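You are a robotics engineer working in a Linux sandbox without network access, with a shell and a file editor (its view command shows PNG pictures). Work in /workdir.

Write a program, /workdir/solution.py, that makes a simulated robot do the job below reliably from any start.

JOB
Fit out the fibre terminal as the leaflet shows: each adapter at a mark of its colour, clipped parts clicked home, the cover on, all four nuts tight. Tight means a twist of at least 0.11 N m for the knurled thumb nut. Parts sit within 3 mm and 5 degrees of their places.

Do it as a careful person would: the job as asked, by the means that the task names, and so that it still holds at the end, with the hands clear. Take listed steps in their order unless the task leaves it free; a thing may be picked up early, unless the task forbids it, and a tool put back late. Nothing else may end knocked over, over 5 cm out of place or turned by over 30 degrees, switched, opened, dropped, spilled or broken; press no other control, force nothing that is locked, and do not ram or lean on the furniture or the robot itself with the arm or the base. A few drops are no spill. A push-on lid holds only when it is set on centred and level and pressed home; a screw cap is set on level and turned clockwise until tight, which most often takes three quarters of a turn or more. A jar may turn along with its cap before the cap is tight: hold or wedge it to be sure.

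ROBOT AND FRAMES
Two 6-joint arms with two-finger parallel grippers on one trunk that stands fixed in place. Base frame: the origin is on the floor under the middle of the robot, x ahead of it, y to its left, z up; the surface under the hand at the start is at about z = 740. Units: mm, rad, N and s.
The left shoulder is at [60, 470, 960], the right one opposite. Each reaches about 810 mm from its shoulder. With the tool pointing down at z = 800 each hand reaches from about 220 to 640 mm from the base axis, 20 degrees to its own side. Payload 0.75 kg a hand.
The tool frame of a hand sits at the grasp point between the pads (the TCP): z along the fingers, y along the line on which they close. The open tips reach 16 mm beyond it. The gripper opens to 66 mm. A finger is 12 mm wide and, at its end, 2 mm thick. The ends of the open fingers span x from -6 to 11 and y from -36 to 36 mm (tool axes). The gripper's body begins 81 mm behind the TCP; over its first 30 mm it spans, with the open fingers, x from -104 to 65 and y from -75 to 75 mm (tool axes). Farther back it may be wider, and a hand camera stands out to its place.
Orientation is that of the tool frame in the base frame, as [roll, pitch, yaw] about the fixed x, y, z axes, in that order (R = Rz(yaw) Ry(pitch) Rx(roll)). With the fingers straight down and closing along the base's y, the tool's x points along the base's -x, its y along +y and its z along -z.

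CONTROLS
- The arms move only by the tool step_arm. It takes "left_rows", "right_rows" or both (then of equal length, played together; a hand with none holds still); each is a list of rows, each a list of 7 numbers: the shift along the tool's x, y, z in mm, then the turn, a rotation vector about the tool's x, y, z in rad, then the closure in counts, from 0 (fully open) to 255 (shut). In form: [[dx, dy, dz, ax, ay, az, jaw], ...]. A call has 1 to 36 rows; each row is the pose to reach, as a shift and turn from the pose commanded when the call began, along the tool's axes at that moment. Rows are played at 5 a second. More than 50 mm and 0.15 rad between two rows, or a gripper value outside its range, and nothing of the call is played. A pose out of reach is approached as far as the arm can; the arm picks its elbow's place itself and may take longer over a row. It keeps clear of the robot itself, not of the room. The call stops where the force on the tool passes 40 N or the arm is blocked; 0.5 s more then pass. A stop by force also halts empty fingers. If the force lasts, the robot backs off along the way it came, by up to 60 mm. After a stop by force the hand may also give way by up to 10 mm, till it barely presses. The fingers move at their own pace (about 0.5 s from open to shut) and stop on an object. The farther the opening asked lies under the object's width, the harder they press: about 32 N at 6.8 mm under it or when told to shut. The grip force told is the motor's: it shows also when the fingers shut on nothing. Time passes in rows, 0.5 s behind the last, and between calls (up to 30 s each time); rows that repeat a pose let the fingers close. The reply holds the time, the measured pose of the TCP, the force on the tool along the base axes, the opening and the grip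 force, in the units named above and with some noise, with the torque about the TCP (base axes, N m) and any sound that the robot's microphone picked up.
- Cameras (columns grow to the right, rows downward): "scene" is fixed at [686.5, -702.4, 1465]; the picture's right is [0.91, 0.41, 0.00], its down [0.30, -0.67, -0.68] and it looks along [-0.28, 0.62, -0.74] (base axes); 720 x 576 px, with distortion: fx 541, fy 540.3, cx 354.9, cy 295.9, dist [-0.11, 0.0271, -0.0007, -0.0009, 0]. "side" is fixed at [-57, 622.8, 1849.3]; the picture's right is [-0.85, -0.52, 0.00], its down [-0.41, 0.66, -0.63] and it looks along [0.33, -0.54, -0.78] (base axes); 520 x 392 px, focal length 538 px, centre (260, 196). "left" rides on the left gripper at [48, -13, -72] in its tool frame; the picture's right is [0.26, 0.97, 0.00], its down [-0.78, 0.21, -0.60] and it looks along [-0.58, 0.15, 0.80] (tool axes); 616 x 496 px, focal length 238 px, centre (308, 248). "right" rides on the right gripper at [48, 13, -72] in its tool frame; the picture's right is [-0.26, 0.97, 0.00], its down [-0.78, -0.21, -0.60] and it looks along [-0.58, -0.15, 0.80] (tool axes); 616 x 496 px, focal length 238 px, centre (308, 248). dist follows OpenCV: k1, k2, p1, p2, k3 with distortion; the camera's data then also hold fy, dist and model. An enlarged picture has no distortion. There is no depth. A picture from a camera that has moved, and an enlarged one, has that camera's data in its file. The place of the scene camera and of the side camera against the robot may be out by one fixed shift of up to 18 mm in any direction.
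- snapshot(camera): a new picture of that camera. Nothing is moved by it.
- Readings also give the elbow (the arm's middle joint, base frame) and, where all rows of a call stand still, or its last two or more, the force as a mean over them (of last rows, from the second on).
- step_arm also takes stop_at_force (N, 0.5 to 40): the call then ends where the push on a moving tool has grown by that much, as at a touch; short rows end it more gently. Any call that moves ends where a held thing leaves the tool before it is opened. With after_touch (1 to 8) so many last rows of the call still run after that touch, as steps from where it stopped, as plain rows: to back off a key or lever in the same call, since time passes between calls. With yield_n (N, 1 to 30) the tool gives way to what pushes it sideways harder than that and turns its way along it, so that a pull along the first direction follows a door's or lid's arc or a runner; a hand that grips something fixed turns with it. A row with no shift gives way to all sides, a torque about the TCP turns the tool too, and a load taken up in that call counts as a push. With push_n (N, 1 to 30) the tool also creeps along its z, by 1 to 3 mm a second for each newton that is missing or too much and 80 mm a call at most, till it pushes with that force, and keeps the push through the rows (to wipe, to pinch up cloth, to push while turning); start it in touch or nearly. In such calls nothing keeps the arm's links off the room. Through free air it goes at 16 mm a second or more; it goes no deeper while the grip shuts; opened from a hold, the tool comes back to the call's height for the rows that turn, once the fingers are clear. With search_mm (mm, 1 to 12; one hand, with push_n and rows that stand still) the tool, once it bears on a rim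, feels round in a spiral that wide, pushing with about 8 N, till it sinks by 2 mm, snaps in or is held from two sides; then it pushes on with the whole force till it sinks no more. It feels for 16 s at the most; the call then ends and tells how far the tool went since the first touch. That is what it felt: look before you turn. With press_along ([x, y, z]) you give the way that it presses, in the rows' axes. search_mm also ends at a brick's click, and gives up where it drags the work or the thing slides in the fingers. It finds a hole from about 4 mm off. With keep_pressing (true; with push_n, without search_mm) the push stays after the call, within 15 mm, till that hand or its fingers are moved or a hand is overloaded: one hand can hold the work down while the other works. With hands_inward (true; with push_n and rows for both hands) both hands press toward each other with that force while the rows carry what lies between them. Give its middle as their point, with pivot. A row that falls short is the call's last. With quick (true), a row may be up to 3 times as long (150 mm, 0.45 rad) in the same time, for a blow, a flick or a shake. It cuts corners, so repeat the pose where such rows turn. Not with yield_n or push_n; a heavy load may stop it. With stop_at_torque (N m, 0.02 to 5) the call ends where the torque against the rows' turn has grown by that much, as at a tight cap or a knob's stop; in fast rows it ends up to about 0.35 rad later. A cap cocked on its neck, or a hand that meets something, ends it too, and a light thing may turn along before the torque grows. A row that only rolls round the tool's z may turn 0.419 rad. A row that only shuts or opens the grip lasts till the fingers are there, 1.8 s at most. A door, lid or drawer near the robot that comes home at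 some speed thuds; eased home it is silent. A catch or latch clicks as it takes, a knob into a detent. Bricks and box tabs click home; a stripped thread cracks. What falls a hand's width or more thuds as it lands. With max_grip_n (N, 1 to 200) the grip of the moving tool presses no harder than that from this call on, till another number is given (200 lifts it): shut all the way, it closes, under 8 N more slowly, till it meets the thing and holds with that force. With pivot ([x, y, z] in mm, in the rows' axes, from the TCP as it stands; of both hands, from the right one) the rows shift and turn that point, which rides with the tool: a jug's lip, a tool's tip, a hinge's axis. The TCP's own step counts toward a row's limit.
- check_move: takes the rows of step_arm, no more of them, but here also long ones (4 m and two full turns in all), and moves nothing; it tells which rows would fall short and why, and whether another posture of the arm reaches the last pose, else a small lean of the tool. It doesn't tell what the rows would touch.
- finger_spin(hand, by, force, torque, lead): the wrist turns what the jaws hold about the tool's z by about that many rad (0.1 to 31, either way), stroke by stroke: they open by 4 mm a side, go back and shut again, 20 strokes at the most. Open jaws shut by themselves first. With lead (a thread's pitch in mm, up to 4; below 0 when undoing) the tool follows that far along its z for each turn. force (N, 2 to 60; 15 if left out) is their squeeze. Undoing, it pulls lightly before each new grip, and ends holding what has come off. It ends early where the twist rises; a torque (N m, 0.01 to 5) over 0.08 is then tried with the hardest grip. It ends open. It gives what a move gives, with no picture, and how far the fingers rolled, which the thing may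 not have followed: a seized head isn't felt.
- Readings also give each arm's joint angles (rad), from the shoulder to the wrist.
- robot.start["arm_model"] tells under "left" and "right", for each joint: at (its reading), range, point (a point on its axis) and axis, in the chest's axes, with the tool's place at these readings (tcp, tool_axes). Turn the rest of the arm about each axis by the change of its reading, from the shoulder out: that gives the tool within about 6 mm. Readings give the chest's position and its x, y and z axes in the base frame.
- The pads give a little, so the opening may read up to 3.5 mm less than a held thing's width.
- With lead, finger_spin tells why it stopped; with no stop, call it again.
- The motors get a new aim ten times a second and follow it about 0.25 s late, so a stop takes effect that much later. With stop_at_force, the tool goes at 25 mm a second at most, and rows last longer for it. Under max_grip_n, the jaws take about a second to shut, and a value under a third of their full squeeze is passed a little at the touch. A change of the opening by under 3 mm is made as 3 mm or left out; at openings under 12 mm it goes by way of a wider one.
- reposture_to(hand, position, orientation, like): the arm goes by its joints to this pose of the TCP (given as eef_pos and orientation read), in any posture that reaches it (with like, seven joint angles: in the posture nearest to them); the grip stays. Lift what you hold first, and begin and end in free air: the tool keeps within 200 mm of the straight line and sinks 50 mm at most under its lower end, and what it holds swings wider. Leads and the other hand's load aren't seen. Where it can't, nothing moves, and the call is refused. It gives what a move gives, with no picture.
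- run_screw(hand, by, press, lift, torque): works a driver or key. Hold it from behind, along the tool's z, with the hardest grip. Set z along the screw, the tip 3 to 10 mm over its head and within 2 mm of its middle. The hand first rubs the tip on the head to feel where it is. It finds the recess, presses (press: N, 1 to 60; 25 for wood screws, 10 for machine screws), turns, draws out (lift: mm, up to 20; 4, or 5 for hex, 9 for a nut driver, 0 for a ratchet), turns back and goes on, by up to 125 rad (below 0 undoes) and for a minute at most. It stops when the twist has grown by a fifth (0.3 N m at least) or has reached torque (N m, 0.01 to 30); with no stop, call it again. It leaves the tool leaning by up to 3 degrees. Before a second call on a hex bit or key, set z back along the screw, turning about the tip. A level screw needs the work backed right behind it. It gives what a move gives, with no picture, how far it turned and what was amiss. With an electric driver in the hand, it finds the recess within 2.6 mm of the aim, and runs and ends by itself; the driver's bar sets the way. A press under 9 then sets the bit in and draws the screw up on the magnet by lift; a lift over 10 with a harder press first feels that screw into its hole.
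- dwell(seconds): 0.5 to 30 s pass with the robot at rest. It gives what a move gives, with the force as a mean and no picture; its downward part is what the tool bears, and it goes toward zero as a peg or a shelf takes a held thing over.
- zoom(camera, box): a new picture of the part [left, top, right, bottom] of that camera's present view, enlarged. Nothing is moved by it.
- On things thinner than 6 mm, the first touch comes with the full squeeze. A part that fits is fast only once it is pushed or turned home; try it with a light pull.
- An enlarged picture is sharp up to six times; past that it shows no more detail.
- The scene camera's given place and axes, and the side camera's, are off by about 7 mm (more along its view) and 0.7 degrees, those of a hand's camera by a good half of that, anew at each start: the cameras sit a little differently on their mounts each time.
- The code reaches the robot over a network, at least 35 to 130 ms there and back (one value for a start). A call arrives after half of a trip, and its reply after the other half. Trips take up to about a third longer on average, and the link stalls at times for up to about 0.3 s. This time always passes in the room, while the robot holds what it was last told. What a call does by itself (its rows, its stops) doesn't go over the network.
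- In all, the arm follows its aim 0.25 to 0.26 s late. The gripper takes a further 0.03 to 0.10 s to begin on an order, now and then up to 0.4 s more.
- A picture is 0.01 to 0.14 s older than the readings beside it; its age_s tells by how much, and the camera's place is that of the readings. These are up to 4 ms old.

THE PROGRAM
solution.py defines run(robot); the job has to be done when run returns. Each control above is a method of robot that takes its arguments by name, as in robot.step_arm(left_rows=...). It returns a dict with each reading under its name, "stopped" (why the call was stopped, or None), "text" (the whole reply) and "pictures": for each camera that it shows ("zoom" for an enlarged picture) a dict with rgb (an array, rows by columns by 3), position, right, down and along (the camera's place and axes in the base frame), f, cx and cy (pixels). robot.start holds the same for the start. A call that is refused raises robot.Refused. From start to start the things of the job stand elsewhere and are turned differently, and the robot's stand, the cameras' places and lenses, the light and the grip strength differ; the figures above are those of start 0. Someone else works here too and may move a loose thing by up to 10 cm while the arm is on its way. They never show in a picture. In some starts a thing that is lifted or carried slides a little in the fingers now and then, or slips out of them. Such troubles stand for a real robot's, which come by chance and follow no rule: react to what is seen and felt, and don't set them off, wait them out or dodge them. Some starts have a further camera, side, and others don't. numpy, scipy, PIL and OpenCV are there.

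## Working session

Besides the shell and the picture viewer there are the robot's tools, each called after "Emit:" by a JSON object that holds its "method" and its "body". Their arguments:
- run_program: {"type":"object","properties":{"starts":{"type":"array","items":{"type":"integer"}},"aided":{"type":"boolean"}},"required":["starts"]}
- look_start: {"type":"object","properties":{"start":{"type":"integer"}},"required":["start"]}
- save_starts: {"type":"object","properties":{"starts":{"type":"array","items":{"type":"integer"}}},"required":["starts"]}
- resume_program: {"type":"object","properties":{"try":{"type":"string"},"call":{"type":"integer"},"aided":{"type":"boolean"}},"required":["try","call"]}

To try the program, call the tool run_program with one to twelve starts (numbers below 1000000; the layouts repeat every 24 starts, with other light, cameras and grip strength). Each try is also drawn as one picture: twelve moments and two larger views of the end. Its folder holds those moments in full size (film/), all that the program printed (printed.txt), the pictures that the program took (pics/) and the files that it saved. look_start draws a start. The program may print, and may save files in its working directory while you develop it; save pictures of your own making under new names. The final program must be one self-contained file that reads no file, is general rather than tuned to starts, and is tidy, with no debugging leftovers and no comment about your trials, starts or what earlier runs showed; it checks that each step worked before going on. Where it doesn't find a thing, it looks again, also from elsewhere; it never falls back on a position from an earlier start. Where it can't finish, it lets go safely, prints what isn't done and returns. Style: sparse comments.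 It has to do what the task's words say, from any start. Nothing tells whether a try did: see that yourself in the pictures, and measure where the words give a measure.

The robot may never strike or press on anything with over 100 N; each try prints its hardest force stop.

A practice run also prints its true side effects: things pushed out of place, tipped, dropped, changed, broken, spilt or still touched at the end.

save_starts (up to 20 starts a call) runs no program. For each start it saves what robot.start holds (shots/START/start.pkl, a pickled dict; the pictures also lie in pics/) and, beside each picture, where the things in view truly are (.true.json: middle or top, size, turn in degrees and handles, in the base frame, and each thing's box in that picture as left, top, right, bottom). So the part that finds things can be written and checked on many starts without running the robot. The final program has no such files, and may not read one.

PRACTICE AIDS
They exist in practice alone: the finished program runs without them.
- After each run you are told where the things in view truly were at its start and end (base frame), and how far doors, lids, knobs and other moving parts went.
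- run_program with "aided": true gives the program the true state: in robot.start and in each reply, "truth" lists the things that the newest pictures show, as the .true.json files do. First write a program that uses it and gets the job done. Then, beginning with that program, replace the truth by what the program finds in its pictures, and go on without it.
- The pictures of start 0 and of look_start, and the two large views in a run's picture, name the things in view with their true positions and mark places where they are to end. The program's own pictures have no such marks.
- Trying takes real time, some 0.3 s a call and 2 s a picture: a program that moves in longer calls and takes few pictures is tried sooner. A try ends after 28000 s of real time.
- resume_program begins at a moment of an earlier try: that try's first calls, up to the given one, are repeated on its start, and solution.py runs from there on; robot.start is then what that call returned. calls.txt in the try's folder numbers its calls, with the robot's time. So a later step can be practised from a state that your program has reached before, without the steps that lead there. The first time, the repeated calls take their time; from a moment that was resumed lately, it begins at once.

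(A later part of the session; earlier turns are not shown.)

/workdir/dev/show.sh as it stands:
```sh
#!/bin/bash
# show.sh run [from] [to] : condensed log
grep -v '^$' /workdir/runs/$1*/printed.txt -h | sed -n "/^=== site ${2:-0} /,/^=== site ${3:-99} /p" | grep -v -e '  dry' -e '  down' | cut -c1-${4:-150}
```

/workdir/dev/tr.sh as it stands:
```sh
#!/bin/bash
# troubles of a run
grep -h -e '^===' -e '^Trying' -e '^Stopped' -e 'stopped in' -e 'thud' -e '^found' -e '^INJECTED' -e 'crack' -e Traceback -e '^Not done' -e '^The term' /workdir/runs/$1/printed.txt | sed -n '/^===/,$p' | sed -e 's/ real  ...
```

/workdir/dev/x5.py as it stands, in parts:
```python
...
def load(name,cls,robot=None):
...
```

Emit:
{"method": "run_program", "body": {"starts": [37,17,18,19,24,25]}}

```text
start 37: the program ran to its end; ended at 1774 s after 902 calls; force stops 1, the hardest at 40 N; side effects: none; picture: runs/038_start37/film.png
truly, at the start (base frame, mm): terminal shell middle [410.0, -20.0, 764.0], turned -90.0 degrees; cable clamp middle [570.0, 225.0, 744.0], turned -5.0 degrees; splice deck middle [417.0, 167.0, 745.0], turned -89.0 degrees; clear terminal cover middle [456.0, -275.0, 757.0], turned -4.0 degrees; blue adapter middle [348.0, 184.0, 745.0], turned -70.0 degrees; blue adapter middle [281.0, -85.0, 745.0], turned -30.0 degrees; green adapter middle [305.0, 117.0, 745.0], turned -60.0 degrees; green adapter middle [251.0, -247.0, 745.0], turned -79.0 degrees; blue adapter middle [241.0, -152.0, 745.0], turned -78.0 degrees; green adapter middle [252.0, -2.0, 745.0], turned -78.0 degrees; cable grommet middle [230.0, -59.0, 746.0], turned -44.0 degrees; cable grommet middle [369.0, -169.0, 746.0], turned 143.0 degrees; fibre spool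 middle [380.0, 275.0, 748.0], turned -95.0 degrees; fibre spool middle [362.0, 349.0, 748.0], turned 14.0 degrees; splitter module middle [251.0, 276.0, 746.0], turned 21.0 degrees; knurled thumb nut middle [595.0, 30.0, 747.0], turned 34.0 degrees
truly, at the end (base frame, mm): terminal shell middle [369.0, 1.0, 764.0], turned -77.0 degrees; cable clamp middle [394.0, 65.0, 756.0], turned 103.0 degrees; splice deck middle [252.0, -75.0, 745.0], turned -86.0 degrees; clear terminal cover middle [456.0, -275.0, 757.0], turned -4.0 degrees; blue adapter middle [298.0, 29.0, 757.0], turned -76.0 degrees; blue adapter middle [291.0, 57.0, 757.0], turned 103.0 degrees; green adapter middle [304.0, 0.0, 757.0], turned -76.0 degrees; green adapter middle [324.0, -84.0, 757.0], turned 103.0 degrees; blue adapter middle [317.0, -56.0, 757.0], turned 103.0 degrees; green adapter middle [310.0, -28.0, 757.0], turned 104.0 degrees; cable grommet middle [424.0, 57.0, 754.0], turned -75.0 degrees; cable grommet middle [418.0, 86.0, 754.0], turned -75.0 degrees; fibre spool middle [344.0, 67.0, 753.0], turned 37.0 degrees; fibre spool middle [354.0, 24.0, 753.0], turned -48.0 degrees; splitter module middle [351.0, -51.0, 752.0], turned -77.0 degrees; knurled thumb nut middle [399.0, 39.0, 767.0], turned -149.0 degrees
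 and 0.0 rad)"]
  down [0.28 1.43 6.1 ]
  down [0.28 1.43 6.1 ]
Trying again: the fingers did not get round the deck
  at call 883
   dry [-0.46  0.49  0.17  0.02 -0.03 -0.04]
  [888 step_arm] ["right hand out of reach, approached as far as the arm can: row 4 (row 4: the arm would meet the robot's body; short by 4.0 mm and 0.0 rad)"]
  down [-0.6  -0.17  3.39]
  down [-0.6  -0.17  3.39]
Trying again: the fingers did not get round the deck
  at call 890
   dry [-1.67 -0.08 -0.26  0.09 -0.15 -0.27]
   dry [-1.3  -0.57  2.41  0.23 -0.43  0.22]
   dry [-0.69 -0.27  0.38  0.2  -0.37  0.22]
  down [0.44 1.01 3.77]
  [898 step_arm] ["right hand out of reach, approached as far as the arm can: row 2 (row 2: the arm would meet the robot's body; short by 7.0 mm and 0.0 rad)"]
  down [1.   1.84 3.71]
Trying again: the fingers did not get round the deck
  at call 900
Stopped: the fingers did not get round the deck
Not done: deck, holder, holder, cover, nut, nut
END real 1818.72 cpu 169.43 rss 268

start 17: the program ran to its end; ended at 2480 s after 1302 calls; force stops 0; side effects: none; picture: runs/038_start17/film.png
truly, at the start (base frame, mm): terminal shell middle [410.0, -120.0, 764.0], turned -90.0 degrees; cable clamp middle [263.0, 225.0, 744.0], turned 54.0 degrees; splice deck middle [491.0, 125.0, 745.0], turned 176.0 degrees; clear terminal cover middle [478.0, -384.0, 757.0], turned -1.0 degrees; blue adapter middle [305.0, 49.0, 745.0], turned 48.0 degrees; blue adapter middle [284.0, -207.0, 745.0], turned -99.0 degrees; green adapter middle [235.0, -66.0, 745.0], turned 143.0 degrees; green adapter middle [376.0, -270.0, 745.0], turned 16.0 degrees; blue adapter middle [237.0, -230.0, 745.0], turned 132.0 degrees; green adapter middle [294.0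, -54.0, 745.0], turned 130.0 degrees; cable grommet middle [223.0, -140.0, 746.0], turned 177.0 degrees; cable grommet middle [313.0, -333.0, 746.0], turned -50.0 degrees; fibre spool middle [368.0, 186.0, 748.0], turned -8.0 degrees; fibre spool middle [294.0, 106.0, 748.0], turned 4.0 degrees; splitter module middle [684.0, 135.0, 746.0], turned 93.0 degrees; knurled thumb nut middle [555.0, -18.0, 747.0], turned -98.0 degrees
truly, at the end (base frame, mm): terminal shell middle [413.0, -155.0, 764.0], turned -34.0 degrees; cable clamp middle [388.0, -91.0, 756.0], turned 145.0 degrees; splice deck middle [461.0, -163.0, 761.0], turned 145.0 degrees; clear terminal cover middle [413.0, -154.0, 779.0], turned -35.0 degrees; blue adapter middle [413.0, -231.0, 757.0], turned -35.0 degrees; blue adapter middle [317.0, -166.0, 757.0], turned -34.0 degrees; green adapter middle [437.0, -248.0, 757.0], turned -34.0 degrees; green adapter middle [365.0, -199.0, 757.0], turned 146.0 degrees; blue adapter middle [341.0, -182.0, 757.0], turned 145.0 degrees; green adapter middle [389.0, -215.0, 757.0], turned -35.0 degrees; cable grommet middle [416.0, -76.0, 754.0], turned -36.0 degrees; cable grommet middle [391.0, -59.0, 754.0], turned -35.0 degrees; fibre spool middle [386.0, -148.0, 753.0], turned 70.0 degrees; fibre spool middle [350.0, -123.0, 753.0], turned 67.0 degrees; splitter module middle [435.0, -204.0, 752.0], turned -34.0 degrees; knurled thumb nut middle [322.0, -92.0, 788.0], turned -78.0 degrees
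20 [ 0.63 -0.64 -1.35] F [ 5.1  2.6 10.9] twist 0.15 16.70
  nut 0.95 [0.08 0.17 0.77] in tool [ 0.01 -0.66 23.92]
spin 37.29 [ 0.67  0.31 -0.52] F [ 0.8 -0.5  6.8] twist 0.12 16.70
  nut 0.90 [-1.23 -0.81  1.07] in tool [ 0.09  0.63 23.89]
   dry [-1.69  0.49  0.08 -0.08 -0.09 -0.08]
   dry [ 0.33  0.02 -1.21  0.04  0.03 -0.05]
   wind 37.48 -0.02 17.40 [ 0.01 -0.16 -0.04] [-3.2 -2.2 13.7]
   wind 37.68 0.02 17.40 [-0.03 -0.06 -0.12] [-9.9 -5.8 15.3]
   wind 37.88 -0.04 17.40 [-0.07 -0.01 -0.12] [-3.2 -2.2 16. ]
   wind 38.07 -0.01 17.40 [-0.29  0.07 -0.18] [-2.6 -1.7 13.8]
   wind 38.27 0.12 17.40 [-0.23  0.2  -0.24] [-5.1 -3.7 14.1]
   wind 38.47 0.19 17.40 [-0.19  0.4  -0.19] [-7.4 -5.1 14.6]
   wind 38.67 0.22 17.60 [-0.25  0.46 -0.56] [-5.  -3.3 13.9]
   wind 38.86 0.15 17.90 [ 0.03  0.5  -1.7 ] [ 1.7  0.  11.9]
  shell 0.51 997 [-0.27  2.23  0.04 -0.17 -0.3  -1.13]
  seat 0.94 [ 0.66 -0.45  0.39  0.15  0.59 -0.04]
The terminal is fitted out.
END real 2619.78 cpu 175.09 rss 295

start 18: the program ran to its end; ended at 2347 s after 1219 calls; force stops 0; side effects: none; picture: runs/038_start18/film.png
truly, at the start (base frame, mm): terminal shell middle [410.0, 30.0, 764.0], turned -90.0 degrees; cable clamp middle [494.0, 193.0, 744.0], turned 44.0 degrees; splice deck middle [598.0, 370.0, 745.0], turned -49.0 degrees; clear terminal cover middle [469.0, -238.0, 757.0], turned -3.0 degrees; blue adapter middle [266.0, 191.0, 745.0], turned -73.0 degrees; blue adapter middle [262.0, -28.0, 745.0], turned -77.0 degrees; green adapter middle [425.0, 213.0, 745.0], turned 143.0 degrees; green adapter middle [271.0, -231.0, 745.0], turned -52.0 degrees; blue adapter middle [233.0, -132.0, 745.0], turned 177.0 degrees; green adapter middle [253.0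, 95.0, 745.0], turned -75.0 degrees; cable grommet middle [295.0, -153.0, 746.0], turned 26.0 degrees; cable grommet middle [307.0, -54.0, 746.0], turned 153.0 degrees; fibre spool middle [496.0, 392.0, 748.0], turned 22.0 degrees; fibre spool middle [338.0, 299.0, 748.0], turned 75.0 degrees; splitter module middle [429.0, 280.0, 746.0], turned 43.0 degrees; knurled thumb nut middle [552.0, 135.0, 747.0], turned -67.0 degrees
truly, at the end (base frame, mm): terminal shell middle [376.0, -10.0, 764.0], turned -68.0 degrees; cable clamp middle [389.0, 58.0, 756.0], turned -67.0 degrees; splice deck middle [411.0, -43.0, 761.0], turned 112.0 degrees; clear terminal cover middle [375.0, -9.0, 779.0], turned -68.0 degrees; blue adapter middle [301.0, 6.0, 757.0], turned -68.0 degrees; blue adapter middle [289.0, 33.0, 757.0], turned -68.0 degrees; green adapter middle [311.0, -21.0, 757.0], turned 113.0 degrees; green adapter middle [322.0, -47.0, 757.0], turned 112.0 degrees; blue adapter middle [334.0, -74.0, 757.0], turned 113.0 degrees; green adapter middle [344.0, -101.0, 757.0], turned -67.0 degrees; cable grommet middle [410.0, 82.0, 754.0], turned -67.0 degrees; cable grommet middle [421.0, 54.0, 754.0], turned 114.0 degrees; fibre spool middle [357.0, 10.0, 753.0], turned 43.0 degrees; fibre spool middle [340.0, 51.0, 753.0], turned 38.0 degrees; splitter module middle [366.0, -63.0, 752.0], turned -68.0 degrees; knurled thumb nut middle [418.0, -112.0, 788.0], turned 53.0 degrees
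37.29 [ 2.65  1.51 -0.6 ] F [3.8 2.3 8.7] twist 0.13 16.70
  nut 0.95 [-2.99 -1.62  0.73] in tool [ 0.98  1.2  23.04]
   dry [ 0.67  1.46  1.65 -0.6  -0.03  0.3 ]
   dry [ 0.98  0.05  0.5  -0.32  0.08 -0.08]
   wind 37.48 -0.03 17.10 [ 0.3  -0.17 -0.32] [ 6.   4.8 12.2]
   wind 37.67 0.08 17.10 [ 0.32  0.05 -0.08] [ 3.4  3.2 14. ]
   wind 37.87 0.01 17.10 [ 0.6   0.05 -0.2 ] [-3.9 -4.8 11.1]
   wind 38.07 0.04 17.10 [ 0.79 -0.11 -0.26] [-6.6 -7.1 12. ]
   wind 38.26 0.09 17.10 [ 0.6  -0.3  -0.43] [-0.7 -1.2 12.3]
   wind 38.47 0.20 17.10 [ 0.97 -0.31 -0.34] [ 1.4  0.6 14.2]
   wind 38.66 0.26 17.10 [ 1.04 -0.49 -0.3 ] [-1.2 -0.8 13.4]
   wind 38.86 0.31 17.10 [ 1.12 -0.57 -0.25] [ 2.  -0.7 13.6]
   wind 39.05 0.29 17.50 [ 1.41 -0.65 -0.68] [ 5.4  4.2 11.6]
   wind 39.26 0.17 17.90 [ 1.86 -0.88 -1.71] [ 5.4  3.9 11.8]
  shell 0.51 1120 [ 0.78  4.37 -0.07  0.02 -0.02 -2.78]
  seat 0.96 [ 0.35 -0.06  0.94  0.12  0.47 -0.16]
The terminal is fitted out.
END real 2512.59 cpu 153.26 rss 266

start 19: the program ran to its end; ended at 1860 s after 1015 calls; force stops 0; side effects: none; picture: runs/038_start19/film.png
truly, at the start (base frame, mm): terminal shell middle [413.0, -6.0, 764.0], turned -90.0 degrees; cable clamp middle [323.0, 320.0, 744.0], turned -14.0 degrees; splice deck middle [445.0, 213.0, 745.0], turned -102.0 degrees; clear terminal cover middle [462.0, -266.0, 757.0], turned -5.0 degrees; blue adapter middle [279.0, 171.0, 745.0], turned 7.0 degrees; blue adapter middle [351.0, -157.0, 745.0], turned -9.0 degrees; green adapter middle [218.0, 34.0, 745.0], turned 136.0 degrees; green adapter middle [277.0, -120.0, 745.0], turned -59.0 degrees; blue adapter middle [243.0, -212.0, 745.0], turned 139.0 degrees; green adapter middle [287.0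, 5.0, 745.0], turned -105.0 degrees; cable grommet middle [272.0, 58.0, 746.0], turned 30.0 degrees; cable grommet middle [287.0, -292.0, 746.0], turned -117.0 degrees; fibre spool middle [537.0, 250.0, 748.0], turned -112.0 degrees; fibre spool middle [349.0, 158.0, 748.0], turned -180.0 degrees; splitter module middle [317.0, 250.0, 746.0], turned -145.0 degrees; knurled thumb nut middle [526.0, 136.0, 747.0], turned -100.0 degrees
truly, at the end (base frame, mm): terminal shell middle [406.0, 5.0, 764.0], turned -81.0 degrees; cable clamp middle [434.0, 68.0, 756.0], turned 100.0 degrees; splice deck middle [259.0, 31.0, 745.0], turned -80.0 degrees; clear terminal cover middle [462.0, -266.0, 757.0], turned -5.0 degrees; blue adapter middle [336.0, 38.0, 757.0], turned -80.0 degrees; blue adapter middle [331.0, 66.0, 757.0], turned 99.0 degrees; green adapter middle [355.0, -77.0, 757.0], turned -80.0 degrees; green adapter middle [346.0, -19.0, 757.0], turned 99.0 degrees; blue adapter middle [350.0, -48.0, 757.0], turned 99.0 degrees; green adapter middle [341.0, 9.0, 757.0], turned -81.0 degrees; cable grommet middle [459.0, 87.0, 754.0], turned 101.0 degrees; cable grommet middle [464.0, 58.0, 754.0], turned 100.0 degrees; fibre spool middle [392.0, 29.0, 753.0], turned -98.0 degrees; fibre spool middle [384.0, 73.0, 753.0], turned 10.0 degrees; splitter module middle [385.0, -45.0, 752.0], turned -80.0 degrees; knurled thumb nut middle [430.0, 93.0, 767.0], turned -157.0 degrees
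8 723.78] [-0.9   0.24  0.36] True 0.56 -86.42 0.69
  tumbled deck 0.85 [ 410.53 -102.06  745.1 ] [-0.05  0.99  0.09] True 0.41 -55.91 0.33
  second look deck 0.81 0.88 [251.92  28.36 745.23]
found deck 0.85 [252.62  28.57 745.23] [ 0.  0. -1.]
Trying again: no deck can be taken
  at call 1004
Trying again: no deck can be taken
  at call 1004
Trying again: no deck can be taken
  at call 1006
first 0.19 795
first 0.19 782
first 0.82 800
Trying again: no deck can be taken
  at call 1009
Trying again: no deck can be taken
  at call 1009
Trying again: no deck can be taken
  at call 1010
Trying again: no deck can be taken
  at call 1010
first 0.38 913
first 0.83 810
first 0.80 742
Trying again: no deck can be taken
  at call 1013
Trying again: no deck can be taken
  at call 1013
Trying again: no deck can be taken
  at call 1013
Trying again: no deck can be taken
  at call 1013
Stopped: no deck can be taken
Not done: deck, holder, holder, cover, nut, nut
END real 2000.28 cpu 209.58 rss 298

start 24: the program ran to its end; ended at 4652 s after 2195 calls; force stops 0; side effects: none; picture: runs/038_start24/film.png
truly, at the start (base frame, mm): terminal shell middle [413.0, -148.0, 764.0], turned 92.0 degrees; cable clamp middle [357.0, 32.0, 744.0], turned -169.0 degrees; splice deck middle [433.0, 234.0, 745.0], turned 56.0 degrees; clear terminal cover middle [435.0, -397.0, 757.0], turned 4.0 degrees; blue adapter middle [275.0, 25.0, 745.0], turned -67.0 degrees; blue adapter middle [223.0, -159.0, 745.0], turned -90.0 degrees; green adapter middle [267.0, -47.0, 745.0], turned 66.0 degrees; green adapter middle [285.0, -247.0, 745.0], turned -165.0 degrees; blue adapter middle [226.0, -246.0, 745.0], turned 3.0 degrees; green adapter middle [227.0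, -101.0, 745.0], turned 157.0 degrees; cable grommet middle [232.0, -333.0, 746.0], turned 157.0 degrees; cable grommet middle [271.0, -169.0, 746.0], turned -168.0 degrees; fibre spool middle [388.0, 103.0, 748.0], turned 22.0 degrees; fibre spool middle [342.0, 238.0, 748.0], turned 108.0 degrees; splitter module middle [551.0, 204.0, 746.0], turned -90.0 degrees; knurled thumb nut middle [530.0, 38.0, 747.0], turned 30.0 degrees
truly, at the end (base frame, mm): terminal shell middle [389.0, -157.0, 764.0], turned 90.0 degrees; cable clamp middle [352.0, -214.0, 756.0], turned -89.0 degrees; splice deck middle [369.0, -113.0, 761.0], turned 90.0 degrees; clear terminal cover middle [430.0, -280.0, 777.0], turned 48.0 degrees; blue adapter middle [453.0, -230.0, 757.0], turned 90.0 degrees; blue adapter middle [453.0, -201.0, 757.0], turned 90.0 degrees; green adapter middle [453.0, -143.0, 757.0], turned 90.0 degrees; green adapter middle [453.0, -172.0, 757.0], turned 90.0 degrees; blue adapter middle [453.0, -114.0, 757.0], turned 90.0 degrees; green adapter middle [453.0, -85.0, 757.0], turned -89.0 degrees; cable grommet middle [323.0, -200.0, 754.0], turned 89.0 degrees; cable grommet middle [323.0, -230.0, 754.0], turned 90.0 degrees; fibre spool middle [399.0, -227.0, 753.0], turned -133.0 degrees; fibre spool middle [399.0, -183.0, 753.0], turned -81.0 degrees; splitter module middle [418.0, -111.0, 752.0], turned -90.0 degrees; knurled thumb nut middle [530.0, 38.0, 747.0], turned 30.0 degrees
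6 [ 415.97 -190.38  748.96] [0.21 0.29 0.93] True 0.42 -51.73 0.36
  second look cover 0.48 0.50 [ 662.9  -222.08  756.7 ]
  second look cover 0.52 0.45 [ 659.92 -202.25  756.7 ]
  second look cover 0.49 0.42 [ 351.04 -496.51  756.7 ]
  second look cover 0.56 0.48 [317.16 258.84 756.7 ]
Trying again: no cover can be taken
  at call 2093
  tumbled cover 0.40 [ 397.23 -174.53  751.44] [-0.3   0.09  0.95] True 0.44 -82.24 0.39
  tumbled cover 0.34 [ 405.5  -188.66  787.17] [0.35 0.38 0.86] True 0.56 -35.16 0.06
  tumbled cover 0.55 [ 413.29 -115.27  767.12] [-0.83  0.14  0.53] True 0.00 -113.71 0.40
  tumbled cover 0.36 [ 396.53 -139.16  803.79] [-0.49  0.68  0.54] True 0.68 -67.21 0.11
  second look cover 0.62 0.46 [ 659.28 -201.01  756.7 ]
  second look cover 0.49 0.62 [337.08 258.48 756.7 ]
  second look cover 0.54 0.48 [317.23 259.1  756.7 ]
Trying again: no cover can be taken
  at call 2194
Stopped: no cover can be taken
Not done: cover, nut, nut
END real 4216.42 cpu 600.75 rss 302

start 25: the program ran to its end; ended at 1960 s after 1074 calls; force stops 1, the hardest at 40 N; side effects: none; picture: runs/038_start25/film.png
truly, at the start (base frame, mm): terminal shell middle [454.0, -150.0, 764.0], turned 94.0 degrees; cable clamp middle [309.0, 105.0, 744.0], turned 60.0 degrees; splice deck middle [564.0, 55.0, 745.0], turned 160.0 degrees; clear terminal cover middle [539.0, -389.0, 757.0], turned 5.0 degrees; blue adapter middle [264.0, 40.0, 745.0], turned 53.0 degrees; blue adapter middle [347.0, -191.0, 745.0], turned -90.0 degrees; green adapter middle [276.0, -9.0, 745.0], turned -152.0 degrees; green adapter middle [373.0, -315.0, 745.0], turned -9.0 degrees; blue adapter middle [280.0, -286.0, 745.0], turned -109.0 degrees; green adapter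 middle [283.0, -146.0, 745.0], turned -61.0 degrees; cable grommet middle [282.0, -225.0, 746.0], turned 59.0 degrees; cable grommet middle [326.0, -387.0, 746.0], turned 173.0 degrees; fibre spool middle [399.0, 158.0, 748.0], turned 141.0 degrees; fibre spool middle [336.0, 1.0, 748.0], turned -58.0 degrees; splitter module middle [323.0, 228.0, 746.0], turned -12.0 degrees; knurled thumb nut middle [656.0, -61.0, 747.0], turned 129.0 degrees
truly, at the end (base frame, mm): terminal shell middle [430.0, -194.0, 764.0], turned 98.0 degrees; cable clamp middle [401.0, -256.0, 756.0], turned -82.0 degrees; splice deck middle [404.0, -153.0, 761.0], turned 98.0 degrees; clear terminal cover middle [430.0, -194.0, 779.0], turned 98.0 degrees; blue adapter middle [487.0, -141.0, 757.0], turned 98.0 degrees; blue adapter middle [504.0, -256.0, 757.0], turned 98.0 degrees; green adapter middle [483.0, -112.0, 757.0], turned -82.0 degrees; green adapter middle [495.0, -199.0, 757.0], turned -82.0 degrees; blue adapter middle [500.0, -227.0, 757.0], turned 98.0 degrees; green adapter middle [491.0, -170.0, 757.0], turned -82.0 degrees; cable grommet middle [375.0, -274.0, 754.0], turned -83.0 degrees; cable grommet middle [371.0, -245.0, 754.0], turned 97.0 degrees; fibre spool middle [444.0, -218.0, 753.0], turned -26.0 degrees; fibre spool middle [451.0, -261.0, 753.0], turned 130.0 degrees; splitter module middle [452.0, -144.0, 752.0], turned 98.0 degrees; knurled thumb nut middle [414.0, -84.0, 788.0], turned -32.0 degrees
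st 0.13 16.60
  nut 0.91 [-1.69 -0.68  0.65] in tool [-2.07  0.24 22.71]
   dry [-1.82  0.43  1.59 -0.24 -0.55  0.18]
   dry [-0.13 -0.62  2.39 -0.14 -0.81  0.1 ]
spin 37.16 [ 0.76 -0.24 -1.11] F [6.1 4.  8.3] twist 0.16 16.70
  nut 0.93 [-0.02  1.06  0.92] in tool [-1.39 -1.61 21.89]
   dry [-0.16 -0.19  1.85 -0.11  0.    0.19]
   wind 37.35 -0.02 17.40 [ 0.21  0.31 -0.32] [ 2.   1.4 13.7]
   wind 37.54 0.09 17.40 [ 0.49  0.13 -0.32] [-5.1 -6.8 12.9]
   wind 37.74 -0.01 16.90 [ 0.58  0.46 -0.71] [ 1.3  0.7 12.3]
   wind 37.94 0.10 16.80 [ 0.74  0.43 -0.88] [ 1.   0.3 13.5]
   wind 38.14 0.12 16.70 [ 0.97  0.45 -0.98] [ 1.7  0.6 13.1]
   wind 38.33 0.22 16.70 [ 1.13  0.59 -1.  ] [ 2.4  1.2 12.4]
   wind 38.53 0.31 16.70 [ 1.27  0.23 -1.17] [ 2.8  0.1 11.4]
   wind 38.72 0.39 16.80 [ 1.52  0.27 -1.31] [ 2.  -0.5 11.4]
  shell 0.51 1767 [-0.41 -1.67  0.28  0.06 -0.32  1.67]
  seat 0.91 [ 0.28 -0.96 -0.69  0.43  0.1  -0.13]
The terminal is fitted out.
END real 2141.48 cpu 133.68 rss 300
```

```bash
cd /workdir; for s in 37 17 18 19 24 25; do echo "##### $s"; dev/tr.sh 038_start$s 900; done
```

```text
##### 37
; #0 spool c89 t247; #1 spool c124 t309; #2 splitter c151 t355; #3 blue adapter c194 t438; #4 blue adapter c220 t485; #5 green adapter c241 t526; #6 green adapter c264 t566; #7 blue adapter c298 t634; #8 green adapter c330 t702; #9 grommet c365 t769; 
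#10 grommet c426 t901 | [475 step_arm] l the force on the tool passed its limit at 40 N (the readings are from after the stop)
#11 clamp c478 t995; #12 nut c510 t1045; #13 nut c638 t1256; 
#14 deck c759 t1456 | 3 ! the fingers did not get round the deck | found deck 0.93 [248.64 -76.71 745.23] [0. 0. 1.] | 9 ! the fingers did not get round the deck | Stopped: the fingers did not get round the deck | Not done: deck, holder, holder, cover, nut, nut

##### 17
; #0 spool c102 t288; #1 spool c138 t359; 
#2 splitter c175 t438 | ! the splitter is not where it should be | found splitter 0.89 [319.83 -17.75 747.68] [-0.04  0.99  0.12] | ! the splitter is not where it should be | found splitter 0.81 [290.11  76.77 747.05] [-0. -0.  1.] | ! the fingers did not get round the splitter | found blue adapter 0.95 [279.65 104.3  745.  ] [0. 0. 1.] | ! the splitter does not click, so it is upside down
#3 blue adapter c367 t843; #4 blue adapter c388 t880; #5 green adapter c418 t932; #6 green adapter c439 t972; #7 blue adapter c467 t1015; #8 green adapter c501 t1088; #9 grommet c533 t1150; #10 grommet c600 t1282; #11 clamp c698 t1465; #12 nut c730 t1535; #13 nut c830 t1683; #14 deck c944 t1864; #15 holder c979 t1936; #16 holder c1010 t2003; #17 cover c1047 t2080; #18 nut c1070 t2114; 
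#19 nut c1186 t2294 | The terminal is fitted out.

##### 18
; #0 spool c89 t257; #1 spool c113 t297; 
#2 splitter c137 t334 | 2 ! the splitter does not click, so it is upside down
#3 blue adapter c319 t718; #4 blue adapter c344 t762; #5 green adapter c368 t810; #6 green adapter c388 t843; #7 blue adapter c412 t895; #8 green adapter c445 t955; #9 grommet c493 t1046; #10 grommet c529 t1121; #11 clamp c583 t1224; #12 nut c608 t1268; #13 nut c732 t1486; #14 deck c841 t1670; #15 holder c876 t1745; #16 holder c910 t1818; #17 cover c946 t1894; #18 nut c980 t1948; 
#19 nut c1099 t2145 | The terminal is fitted out.

##### 19
; #0 spool c111 t277; #1 spool c137 t327; 
#2 splitter c162 t371 | ! the splitter does not click, so it is upside down
#3 blue adapter c304 t615; #4 blue adapter c326 t653; #5 green adapter c349 t698; #6 green adapter c373 t743; #7 blue adapter c409 t804; #8 green adapter c443 t863; #9 grommet c490 t961; #10 grommet c590 t1139; #11 clamp c676 t1275; #12 nut c732 t1356; #13 nut c854 t1537; 
#14 deck c974 t1727 | ! the deck is not where it should be | found deck 0.85 [252.62  28.57 745.23] [ 0.  0. -1.] | 11 ! no deck can be taken | Stopped: no deck can be taken | Not done: deck, holder, holder, cover, nut, nut

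##### 24
; 
#0 spool c113 t280 | ! the spool is not where it should be | found spool 0.89 [335.5  -27.09 748.42] [ 0. -0.  1.]
#1 spool c155 t367; 
#2 splitter c192 t444 | ! the splitter does not click, so it is upside down
#3 blue adapter c312 t697; #4 blue adapter c348 t760; #5 green adapter c382 t825; #6 green adapter c404 t866; #7 blue adapter c429 t912; #8 green adapter c461 t969; #9 grommet c492 t1025; #10 grommet c552 t1145; #11 clamp c606 t1244; #12 nut c633 t1302; #13 nut c760 t1501; #14 deck c868 t1669; #15 holder c899 t1732; #16 holder c943 t1808; 
#17 cover c975 t1880 | [984 step_arm] r the held thing left the tool | ! the arm was stopped on its way | 11 ! no cover can be taken | Stopped: no cover can be taken | Not done: cover, nut, nut

##### 25
; #0 spool c87 t244; 
#1 spool c110 t282 | [145 step_arm] r the force on the tool passed its limit at 40 N (the readings are from after the stop)
#2 splitter c149 t359; #3 blue adapter c193 t443; #4 blue adapter c218 t489; #5 green adapter c243 t536; #6 green adapter c266 t576; #7 blue adapter c291 t621; #8 green adapter c315 t659; #9 grommet c337 t695; #10 grommet c373 t762; #11 clamp c439 t886; #12 nut c476 t964; #13 nut c578 t1119; #14 deck c697 t1304; #15 holder c751 t1403; #16 holder c783 t1471; #17 cover c817 t1546; #18 nut c846 t1591; 
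#19 nut c964 t1775 | The terminal is fitted out.
```

```bash
cd /workdir && dev/show.sh 038_start37 14 99 220 | head -70
```

```text
=== site 14 deck call 759 t 1456.10 real 1530.63 cpu 110.16 rss 267
carry deck 1 0.00 [248. -76.]
pick deck left miss [ 0.69 -0.4  -0.68] z 1.29 change [-0.59  0.92 -0.  ]
  opening 53.30 53.80
  let go 66.00 66.10 [1.08 1.08 1.08 1.08 1.08]
  [779 step_arm] ["right hand out of reach, approached as far as the arm can: row 4 (row 4: the arm would meet the robot's body; short by 4.0 mm and 0.0 rad)"]
Trying again: the fingers did not get round the deck
  at call 781
  [788 step_arm] ["right hand out of reach, approached as far as the arm can: row 2 (row 2: the arm would meet the robot's body; short by 8.0 mm and 0.0 rad)"]
Trying again: the fingers did not get round the deck
  at call 790
  [797 step_arm] ["right hand out of reach, approached as far as the arm can: row 4 (row 4: the arm would meet the robot's body; short by 3.0 mm and 0.0 rad)"]
Trying again: the fingers did not get round the deck
  at call 799
  tumbled deck 0.00 [350.44 -70.52 695.95] [ 0.22 -0.3  -0.93] True 0.44 -115.79 1.00
  tumbled deck 0.41 [310.06 -42.88 774.58] [ 0.21 -0.41 -0.89] True 0.30 -7.80 0.00
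  tumbled deck 0.41 [312.33  11.22 741.48] [ 0.49 -0.21 -0.84] True 0.20 -46.11 0.51
  tumbled deck 0.77 [247.66 -76.77 740.85] [-0.06  0.19  0.98] True 0.11 -12.25 0.04
  tumbled deck 0.00 [480.09 -68.3  681.22] [0.52 0.73 0.44] True 0.30 -106.76 1.00
  tumbled deck 0.00 [333.63 -75.75 723.35] [ 0.13 -0.67 -0.73] True 0.52 -65.83 0.88
  tumbled deck 0.35 [326.47 -64.75 749.34] [ 0.79 -0.02 -0.61] True 0.42 -55.61 0.41
  tumbled deck 0.33 [396.63 -95.91 769.34] [0.87 0.49 0.08] True 0.00 -68.02 0.26
  tumbled deck 0.36 [301.78 -23.03 781.05] [ 0.37 -0.36 -0.86] True 0.00 -8.09 0.00
  tumbled deck 0.37 [323.89 -76.35 777.33] [-0.46 -0.07 -0.88] True 0.31 -11.60 0.02
  second look deck 0.87 0.96 [249.44 -76.65 745.23]
found deck 0.93 [248.64 -76.71 745.23] [0. 0. 1.]
  [824 step_arm] ["right hand out of reach, approached as far as the arm can: row 4 (row 4: the arm would meet the robot's body; short by 4.0 mm and 0.0 rad)"]
Trying again: the fingers did not get round the deck
  at call 826
first 0.88 856
  [835 step_arm] ["right hand out of reach, approached as far as the arm can: row 4 (row 4: the arm would meet the robot's body; short by 3.0 mm and 0.0 rad)"]
Trying again: the fingers did not get round the deck
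  at call 837
  [842 step_arm] ["right hand out of reach, approached as far as the arm can: row 4 (row 4: the arm would meet the robot's body; short by 4.0 mm and 0.0 rad)"]
Trying again: the fingers did not get round the deck
  at call 844
  [853 step_arm] ["right hand out of reach, approached as far as the arm can: row 2 (row 2: the arm would meet the robot's body; short by 5.0 mm and 0.0 rad)"]
Trying again: the fingers did not get round the deck
  at call 855
  [862 step_arm] ["right hand out of reach, approached as far as the arm can: row 4 (row 4: the arm would meet the robot's body; short by 5.0 mm and 0.0 rad)"]
Trying again: the fingers did not get round the deck
  at call 864
first 0.22 870
first 0.27 967
first 0.87 838
  [873 step_arm] ["right hand out of reach, approached as far as the arm can: row 4 (row 4: the arm would meet the robot's body; short by 6.0 mm and 0.0 rad)"]
Trying again: the fingers did not get round the deck
  at call 875
  [881 step_arm] ["right hand out of reach, approached as far as the arm can: row 4 (row 4: the arm would meet the robot's body; short by 5.0 mm and 0.0 rad)"]
Trying again: the fingers did not get round the deck
  at call 883
  [888 step_arm] ["right hand out of reach, approached as far as the arm can: row 4 (row 4: the arm would meet the robot's body; short by 4.0 mm and 0.0 rad)"]
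Trying again: the fingers did not get round the deck
  at call 890
  [898 step_arm] ["right hand out of reach, approached as far as the arm can: row 2 (row 2: the arm would meet the robot's body; short by 7.0 mm and 0.0 rad)"]
Trying again: the fingers did not get round the deck
  at call 900
Stopped: the fingers did not get round the deck
Not done: deck, holder, holder, cover, nut, nut
END real 1818.72 cpu 169.43 rss 268
```

```bash
cd /workdir && dev/show.sh 038_start19 14 99 220 | head -30; dev/show.sh 038_start24 17 99 220 | head -40; ls runs/038_start19/dbg | tail -40 | tr '\n' ' '
```

```text
=== site 14 deck call 974 t 1727.30 real 1834.92 cpu 136.85 rss 298
carry deck 1 0.00 [260. -28.]
pick deck left miss [-0.68  1.14 -0.44] z 0.65 change [-0.39  0.85 -0.  ]
  opening 53.10 53.80
  let go 66.00 65.90 [2.67 2.67 2.67 2.67 2.67]
Trying again: the deck is not where it should be
  at call 987
  tumbled deck 0.68 [362.37 -44.04 769.52] [-0.87  0.22 -0.45] True 0.65 -39.16 0.20
  tumbled deck 0.55 [322.41  -1.48 753.25] [-0.32 -0.87 -0.38] True 0.44 -48.78 0.31
  tumbled deck 0.00 [ 407.49 -121.32  723.91] [ 0.32 -0.26 -0.91] True 0.00 -58.76 0.73
  tumbled deck 0.60 [255.22   7.82 741.14] [-0.85 -0.02  0.52] True 0.15 -44.56 0.39
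  tumbled deck 0.60 [450.62 -81.06 760.04] [ 0.87 -0.4   0.3 ] True 0.35 -40.13 0.22
  tumbled deck 0.39 [339.97  -8.26 765.57] [0.08 0.27 0.96] True 0.00 -7.94 0.00
  tumbled deck 0.00 [342.35 -49.38 723.78] [-0.9   0.24  0.36] True 0.56 -86.42 0.69
  tumbled deck 0.85 [ 410.53 -102.06  745.1 ] [-0.05  0.99  0.09] True 0.41 -55.91 0.33
  second look deck 0.81 0.88 [251.92  28.36 745.23]
found deck 0.85 [252.62  28.57 745.23] [ 0.  0. -1.]
Trying again: no deck can be taken
  at call 1004
Trying again: no deck can be taken
  at call 1004
Trying again: no deck can be taken
  at call 1006
first 0.19 795
first 0.19 782
first 0.82 800
Trying again: no deck can be taken
  at call 1009
Trying again: no deck can be taken
  at call 1009
=== site 17 cover call 975 t 1880.00 real 1918.26 cpu 138.88 rss 298
pick cover right miss [1.53 0.24 1.12] z -1.85 change [ 1.17 -1.79 -0.  ]
  opening 15.30 16.00
  [984 step_arm] ['stopped in row 17 (right hand): the held thing left the tool; the commanded pose is now the measured one']
Trying again: the arm was stopped on its way
  at call 984
  let go 26.00 25.90 [65.72 65.7  65.68 65.67 65.66]
  tumbled cover 0.50 [ 367.58 -120.67  741.75] [-0.25 -0.01  0.97] True 0.00 -70.24 0.49
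  tumbled cover 0.39 [ 424.24 -190.97  785.36] [-0.06 -0.21  0.98] True 0.61 -24.22 0.03
  tumbled cover 0.50 [ 365.51 -150.18  776.29] [-0.19 -0.08  0.98] True 0.50 -37.97 0.05
  tumbled cover 0.53 [ 412.65 -122.59  744.01] [-0.61  0.21  0.77] True 0.70 -101.73 0.51
  second look cover 0.47 0.47 [ 658.58 -201.21  756.7 ]
  second look cover 0.57 0.46 [ 342.95 -496.65  756.7 ]
  tumbled cover 0.38 [ 420.15 -166.8   775.65] [ 0.04 -0.32  0.95] True 0.86 -51.38 0.07
  tumbled cover 0.33 [ 410.53 -186.31  733.97] [-0.11 -0.18  0.98] True 0.29 -68.93 0.61
  tumbled cover 0.44 [ 401.37 -111.59  780.28] [ 0.2  -0.13  0.97] True 0.55 -35.17 0.05
  tumbled cover 0.83 [ 336.95 -100.26  784.36] [0.56 0.16 0.81] True 0.00 -76.04 0.19
  second look cover 0.64 0.51 [ 659.25 -201.52  756.7 ]
  second look cover 0.48 0.60 [330.99 258.6  756.7 ]
  second look cover 0.52 0.46 [ 345.25 -496.76  756.7 ]
Trying again: no cover can be taken
  at call 1179
  tumbled cover 0.34 [ 402.45 -196.01  786.72] [ 0.08 -0.46  0.89] True 0.30 -36.21 0.03
  tumbled cover 0.40 [ 417.18 -148.55  784.1 ] [-0.43 -0.34  0.84] True 0.89 -67.17 0.17
  tumbled cover 0.53 [ 413.33 -128.16  756.68] [-0.71 -0.28  0.64] True 0.97 -113.29 0.43
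  second look cover 0.65 0.50 [ 659.74 -200.96  756.7 ]
  second look cover 0.47 0.63 [319.57 258.63 756.7 ]
  second look cover 0.57 0.50 [317.28 258.87 756.7 ]
Trying again: no cover can be taken
  at call 1279
  tumbled cover 0.41 [ 422.1  -175.67  766.3 ] [ 0.07 -0.16  0.98] True 0.87 -40.50 0.09
  tumbled cover 0.00 [ 342.03 -200.48  711.81] [0.76 0.25 0.6 ] True 0.44 -157.70 0.65
  tumbled cover 0.28 [ 406.18 -181.52  751.14] [-0.08  0.18  0.98] True 0.44 -49.99 0.31
  tumbled cover 0.20 [ 417.53 -114.84  739.66] [ 0.15 -0.04  0.99] True 0.63 -64.79 0.50
  tumbled cover 0.84 [ 337.14 -102.12  785.13] [0.56 0.16 0.81] True 0.00 -75.28 0.19
  second look cover 0.51 0.47 [ 658.06 -206.8   756.7 ]
  second look cover 0.51 0.63 [336.92 258.66 756.7 ]
  second look cover 0.55 0.48 [317.11 258.95 756.7 ]
Trying again: no cover can be taken
  at call 1383
133.jpg 133.pkl 134.jpg 134.pkl 135.jpg 135.pkl 136.jpg 136.pkl 137.jpg 137.pkl 138.jpg 138.pkl 139.jpg 139.pkl 140.jpg 140.pkl 141.jpg 141.pkl 142.jpg 142.pkl 143.jpg 143.pkl 144.jpg 144.pkl 145.jpg 145.pkl 146.jpg 146.pkl 147.jpg 147.pkl 148.jpg 148.pkl 149.jpg 149.pkl 150.jpg 150.pkl 151.jpg 151.pkl 152.jpg 152.pkl 
```

View /workdir/runs/038_start24/film.png

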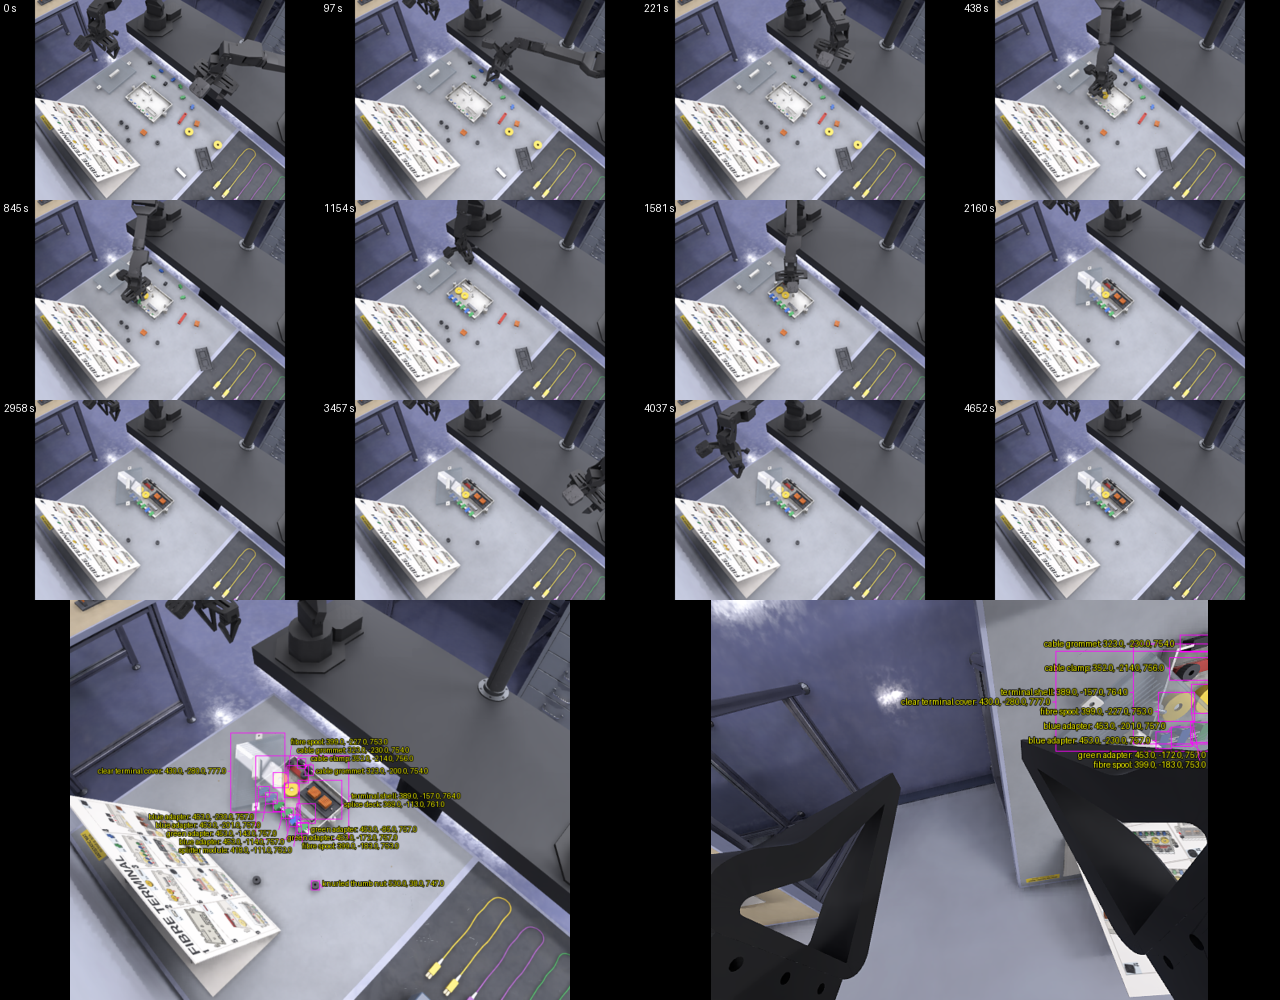

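```bash
cd /workdir && cat dev/mont.py; cat dev/t41.py | head -30; python3 - <<'E'
import pickle,glob
for f in sorted(glob.glob('/workdir/runs/038_start19/dbg/*.pkl'))[-14:]:
    d=pickle.load(open(f,'rb')); print(f[-7:],d['tag'],round(d['support'],2),d['world'][:3,3].round(1),d['camera'][:3,3].round())
E
ls runs/038_start19/pics | tail -30 | tr '\n' ' '; ls runs/038_start24/pics | wc -l
```

```text
import sys,cv2,numpy as np
def mont(ims,out,cols=3,w=616,labels=None):
    t=[]
    for k,im in enumerate(ims):
        h=int(w*496/616); s=min(w/im.shape[1],h/im.shape[0])
        a=cv2.resize(im,None,fx=s,fy=s,interpolation=cv2.INTER_AREA); c=np.zeros((h,w,3),np.uint8); c[:a.shape[0],:a.shape[1]]=a[:h,:w]
        if labels: cv2.putText(c,str(labels[k]),(4,16),0,0.5,(0,255,255),1,cv2.LINE_AA)
        t.append(c)
    while len(t)%cols: t.append(t[0]*0)
    cv2.imwrite(out,np.vstack([np.hstack(t[i:i+cols]) for i in range(0,len(t),cols)]))
if __name__=='__main__':
    f=sys.argv[4:]
    mont([cv2.imread(x) for x in f],sys.argv[1],int(sys.argv[2]),int(sys.argv[3]),[x.split('/')[-1] for x in f])
from lib import *
import re
# label 'held K' pictures by outcome
def labelled(kind,pat='03[25]*'):
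    out=[]
    for d in sorted(glob.glob('/workdir/runs/%s/'%pat)):
        P=[pickle.load(open(f,'rb')) for f in sorted(glob.glob(d+'dbg/*.pkl'),key=lambda f:int(f.split('/')[-1][:-4]))]
        held=[k for k,p in enumerate(P) if p['tag'].startswith('held')]
        i=-1; cur=[]
        for l in open(d+'printed.txt'):
            if l.startswith('pick'): cur=[]
            if l.startswith('  held'):
                i+=1
                if i<len(held) and P[held[i]]['tag']=='held '+kind: cur.append(held[i])
            if cur and ('snap' in l or 'does not click' in l):
                k=cur[0]; j=max(n for n in range(k) if P[n]['tag']=='sight '+kind)
                out.append((d.split('/')[-2],'snap' in l,P[k],P[j])); cur=[]
    return out
def crop(p,kind,r,size=240,gain=None):
    img=cv2.imdecode(p['png'],1).astype(np.float32)
    C=apply(inv(p['camera']),apply(p['world'],kind.shape.centre)); uv=C[:2]/C[2]*p['f']+p['c']; h=r*p['f']/C[2]
    M=np.array([[2*h/size,0,uv[0]-h],[0,2*h/size,uv[1]-h]])
    c=cv2.warpAffine(cv2.GaussianBlur(img,(0,0),1.0),M,(size,size),flags=cv2.INTER_CUBIC|cv2.WARP_INVERSE_MAP)
    top=gain or np.percentile(c[size//3:2*size//3,size//3:2*size//3],70)*1.8
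    return np.clip(c/top*255,0,255).astype(np.uint8)[:,:,::-1]
if __name__=='__main__':
    L=labelled('grommet'); rows=[]
    for want in (True,False):
        S=[x for x in L if x[1]==want][-7:]
        for k in (2,3):
139.pkl shell 0.75 [400.1   5.3 738.7] [398.  67. 883.]
140.pkl seat nut 0.91 [432.3  42.1 759.4] [398.  68. 884.]
141.pkl sight deck 0.99 [439.9 213.4 740.7] [434. 251. 876.]
142.pkl sight deck 0.28 [260.4 -21.1 738.4] [256. -67. 873.]
143.pkl perched deck 0.68 [367.  -43.2 771.9] [ 230.  -28. 1037.]
144.pkl perched deck 0.55 [ 3.272e+02 -7.000e-01  7.552e+02] [ 229.  -28. 1037.]
145.pkl perched deck 0.0 [ 406.  -122.8  728.7] [ 229.  -28. 1037.]
146.pkl perched deck 0.6 [256.1   3.5 738.4] [ 229.  -28. 1037.]
147.pkl perched deck 0.6 [449.7 -76.1 758.5] [ 325.  -12. 1037.]
148.pkl perched deck 0.39 [338.5  -8.1 760.6] [ 234. -101. 1037.]
149.pkl perched deck 0.0 [337.5 -50.2 721.9] [ 234. -101. 1037.]
150.pkl perched deck 0.85 [409.7 -96.9 744.6] [ 234. -100. 1037.]
151.pkl second 0.81 deck 0.88 [252.7  28.6 746.5] [ 140.  -20. 1037.]
152.pkl sight deck 0.86 [252.2  27.9 747.6] [ 159.  -20. 1035.]
876_zoom.json 876_zoom.png 888_zoom.json 888_zoom.png 898_zoom.json 898_zoom.png 915_left.json 915_left.png 916_zoom.json 916_zoom.png 918_zoom.json 918_zoom.png 928_zoom.json 928_zoom.png 934_left.json 934_left.png 935_zoom.json 935_zoom.png 944_left.json 944_left.png 945_zoom.json 945_zoom.png 957_zoom.json 957_zoom.png 968_zoom.json 968_zoom.png 980_zoom.json 980_zoom.png 991_zoom.json 991_zoom.png 1428
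```

```bash
cd /workdir && python3 dev/mont.py /tmp/m.png 3 420 runs/038_start19/dbg/{142,146,150,151,152}.jpg runs/038_start19/pics/991_zoom.png; ls runs/038_start19/pics | sort -n | tail -40 | grep png | tr '\n' ' ';  ls runs/038_start24/pics | sort -n | grep png | awk -F_ '$1>970 && $1<1060' | tr '\n' ' '
```

```text
1037_left.png 1038_zoom.png 1040_zoom.png 1051_zoom.png 1053_zoom.png 1054_zoom.png 1055_zoom.png 1056_zoom.png 1057_zoom.png 1059_zoom.png 1060_zoom.png 1062_zoom.png 1063_zoom.png 1065_zoom.png 1066_zoom.png 1068_zoom.png 1069_zoom.png 1071_zoom.png 1074_right.png 1078_right.png 976_zoom.png 982_right.png 983_zoom.png 992_right.png 993_zoom.png 1005_right.png 1009_zoom.png 1022_zoom.png 1028_right.png 1029_zoom.png 1038_right.png 1041_zoom.png 1052_zoom.png 1053_zoom.png 1054_zoom.png 1056_zoom.png 1058_zoom.png 
```

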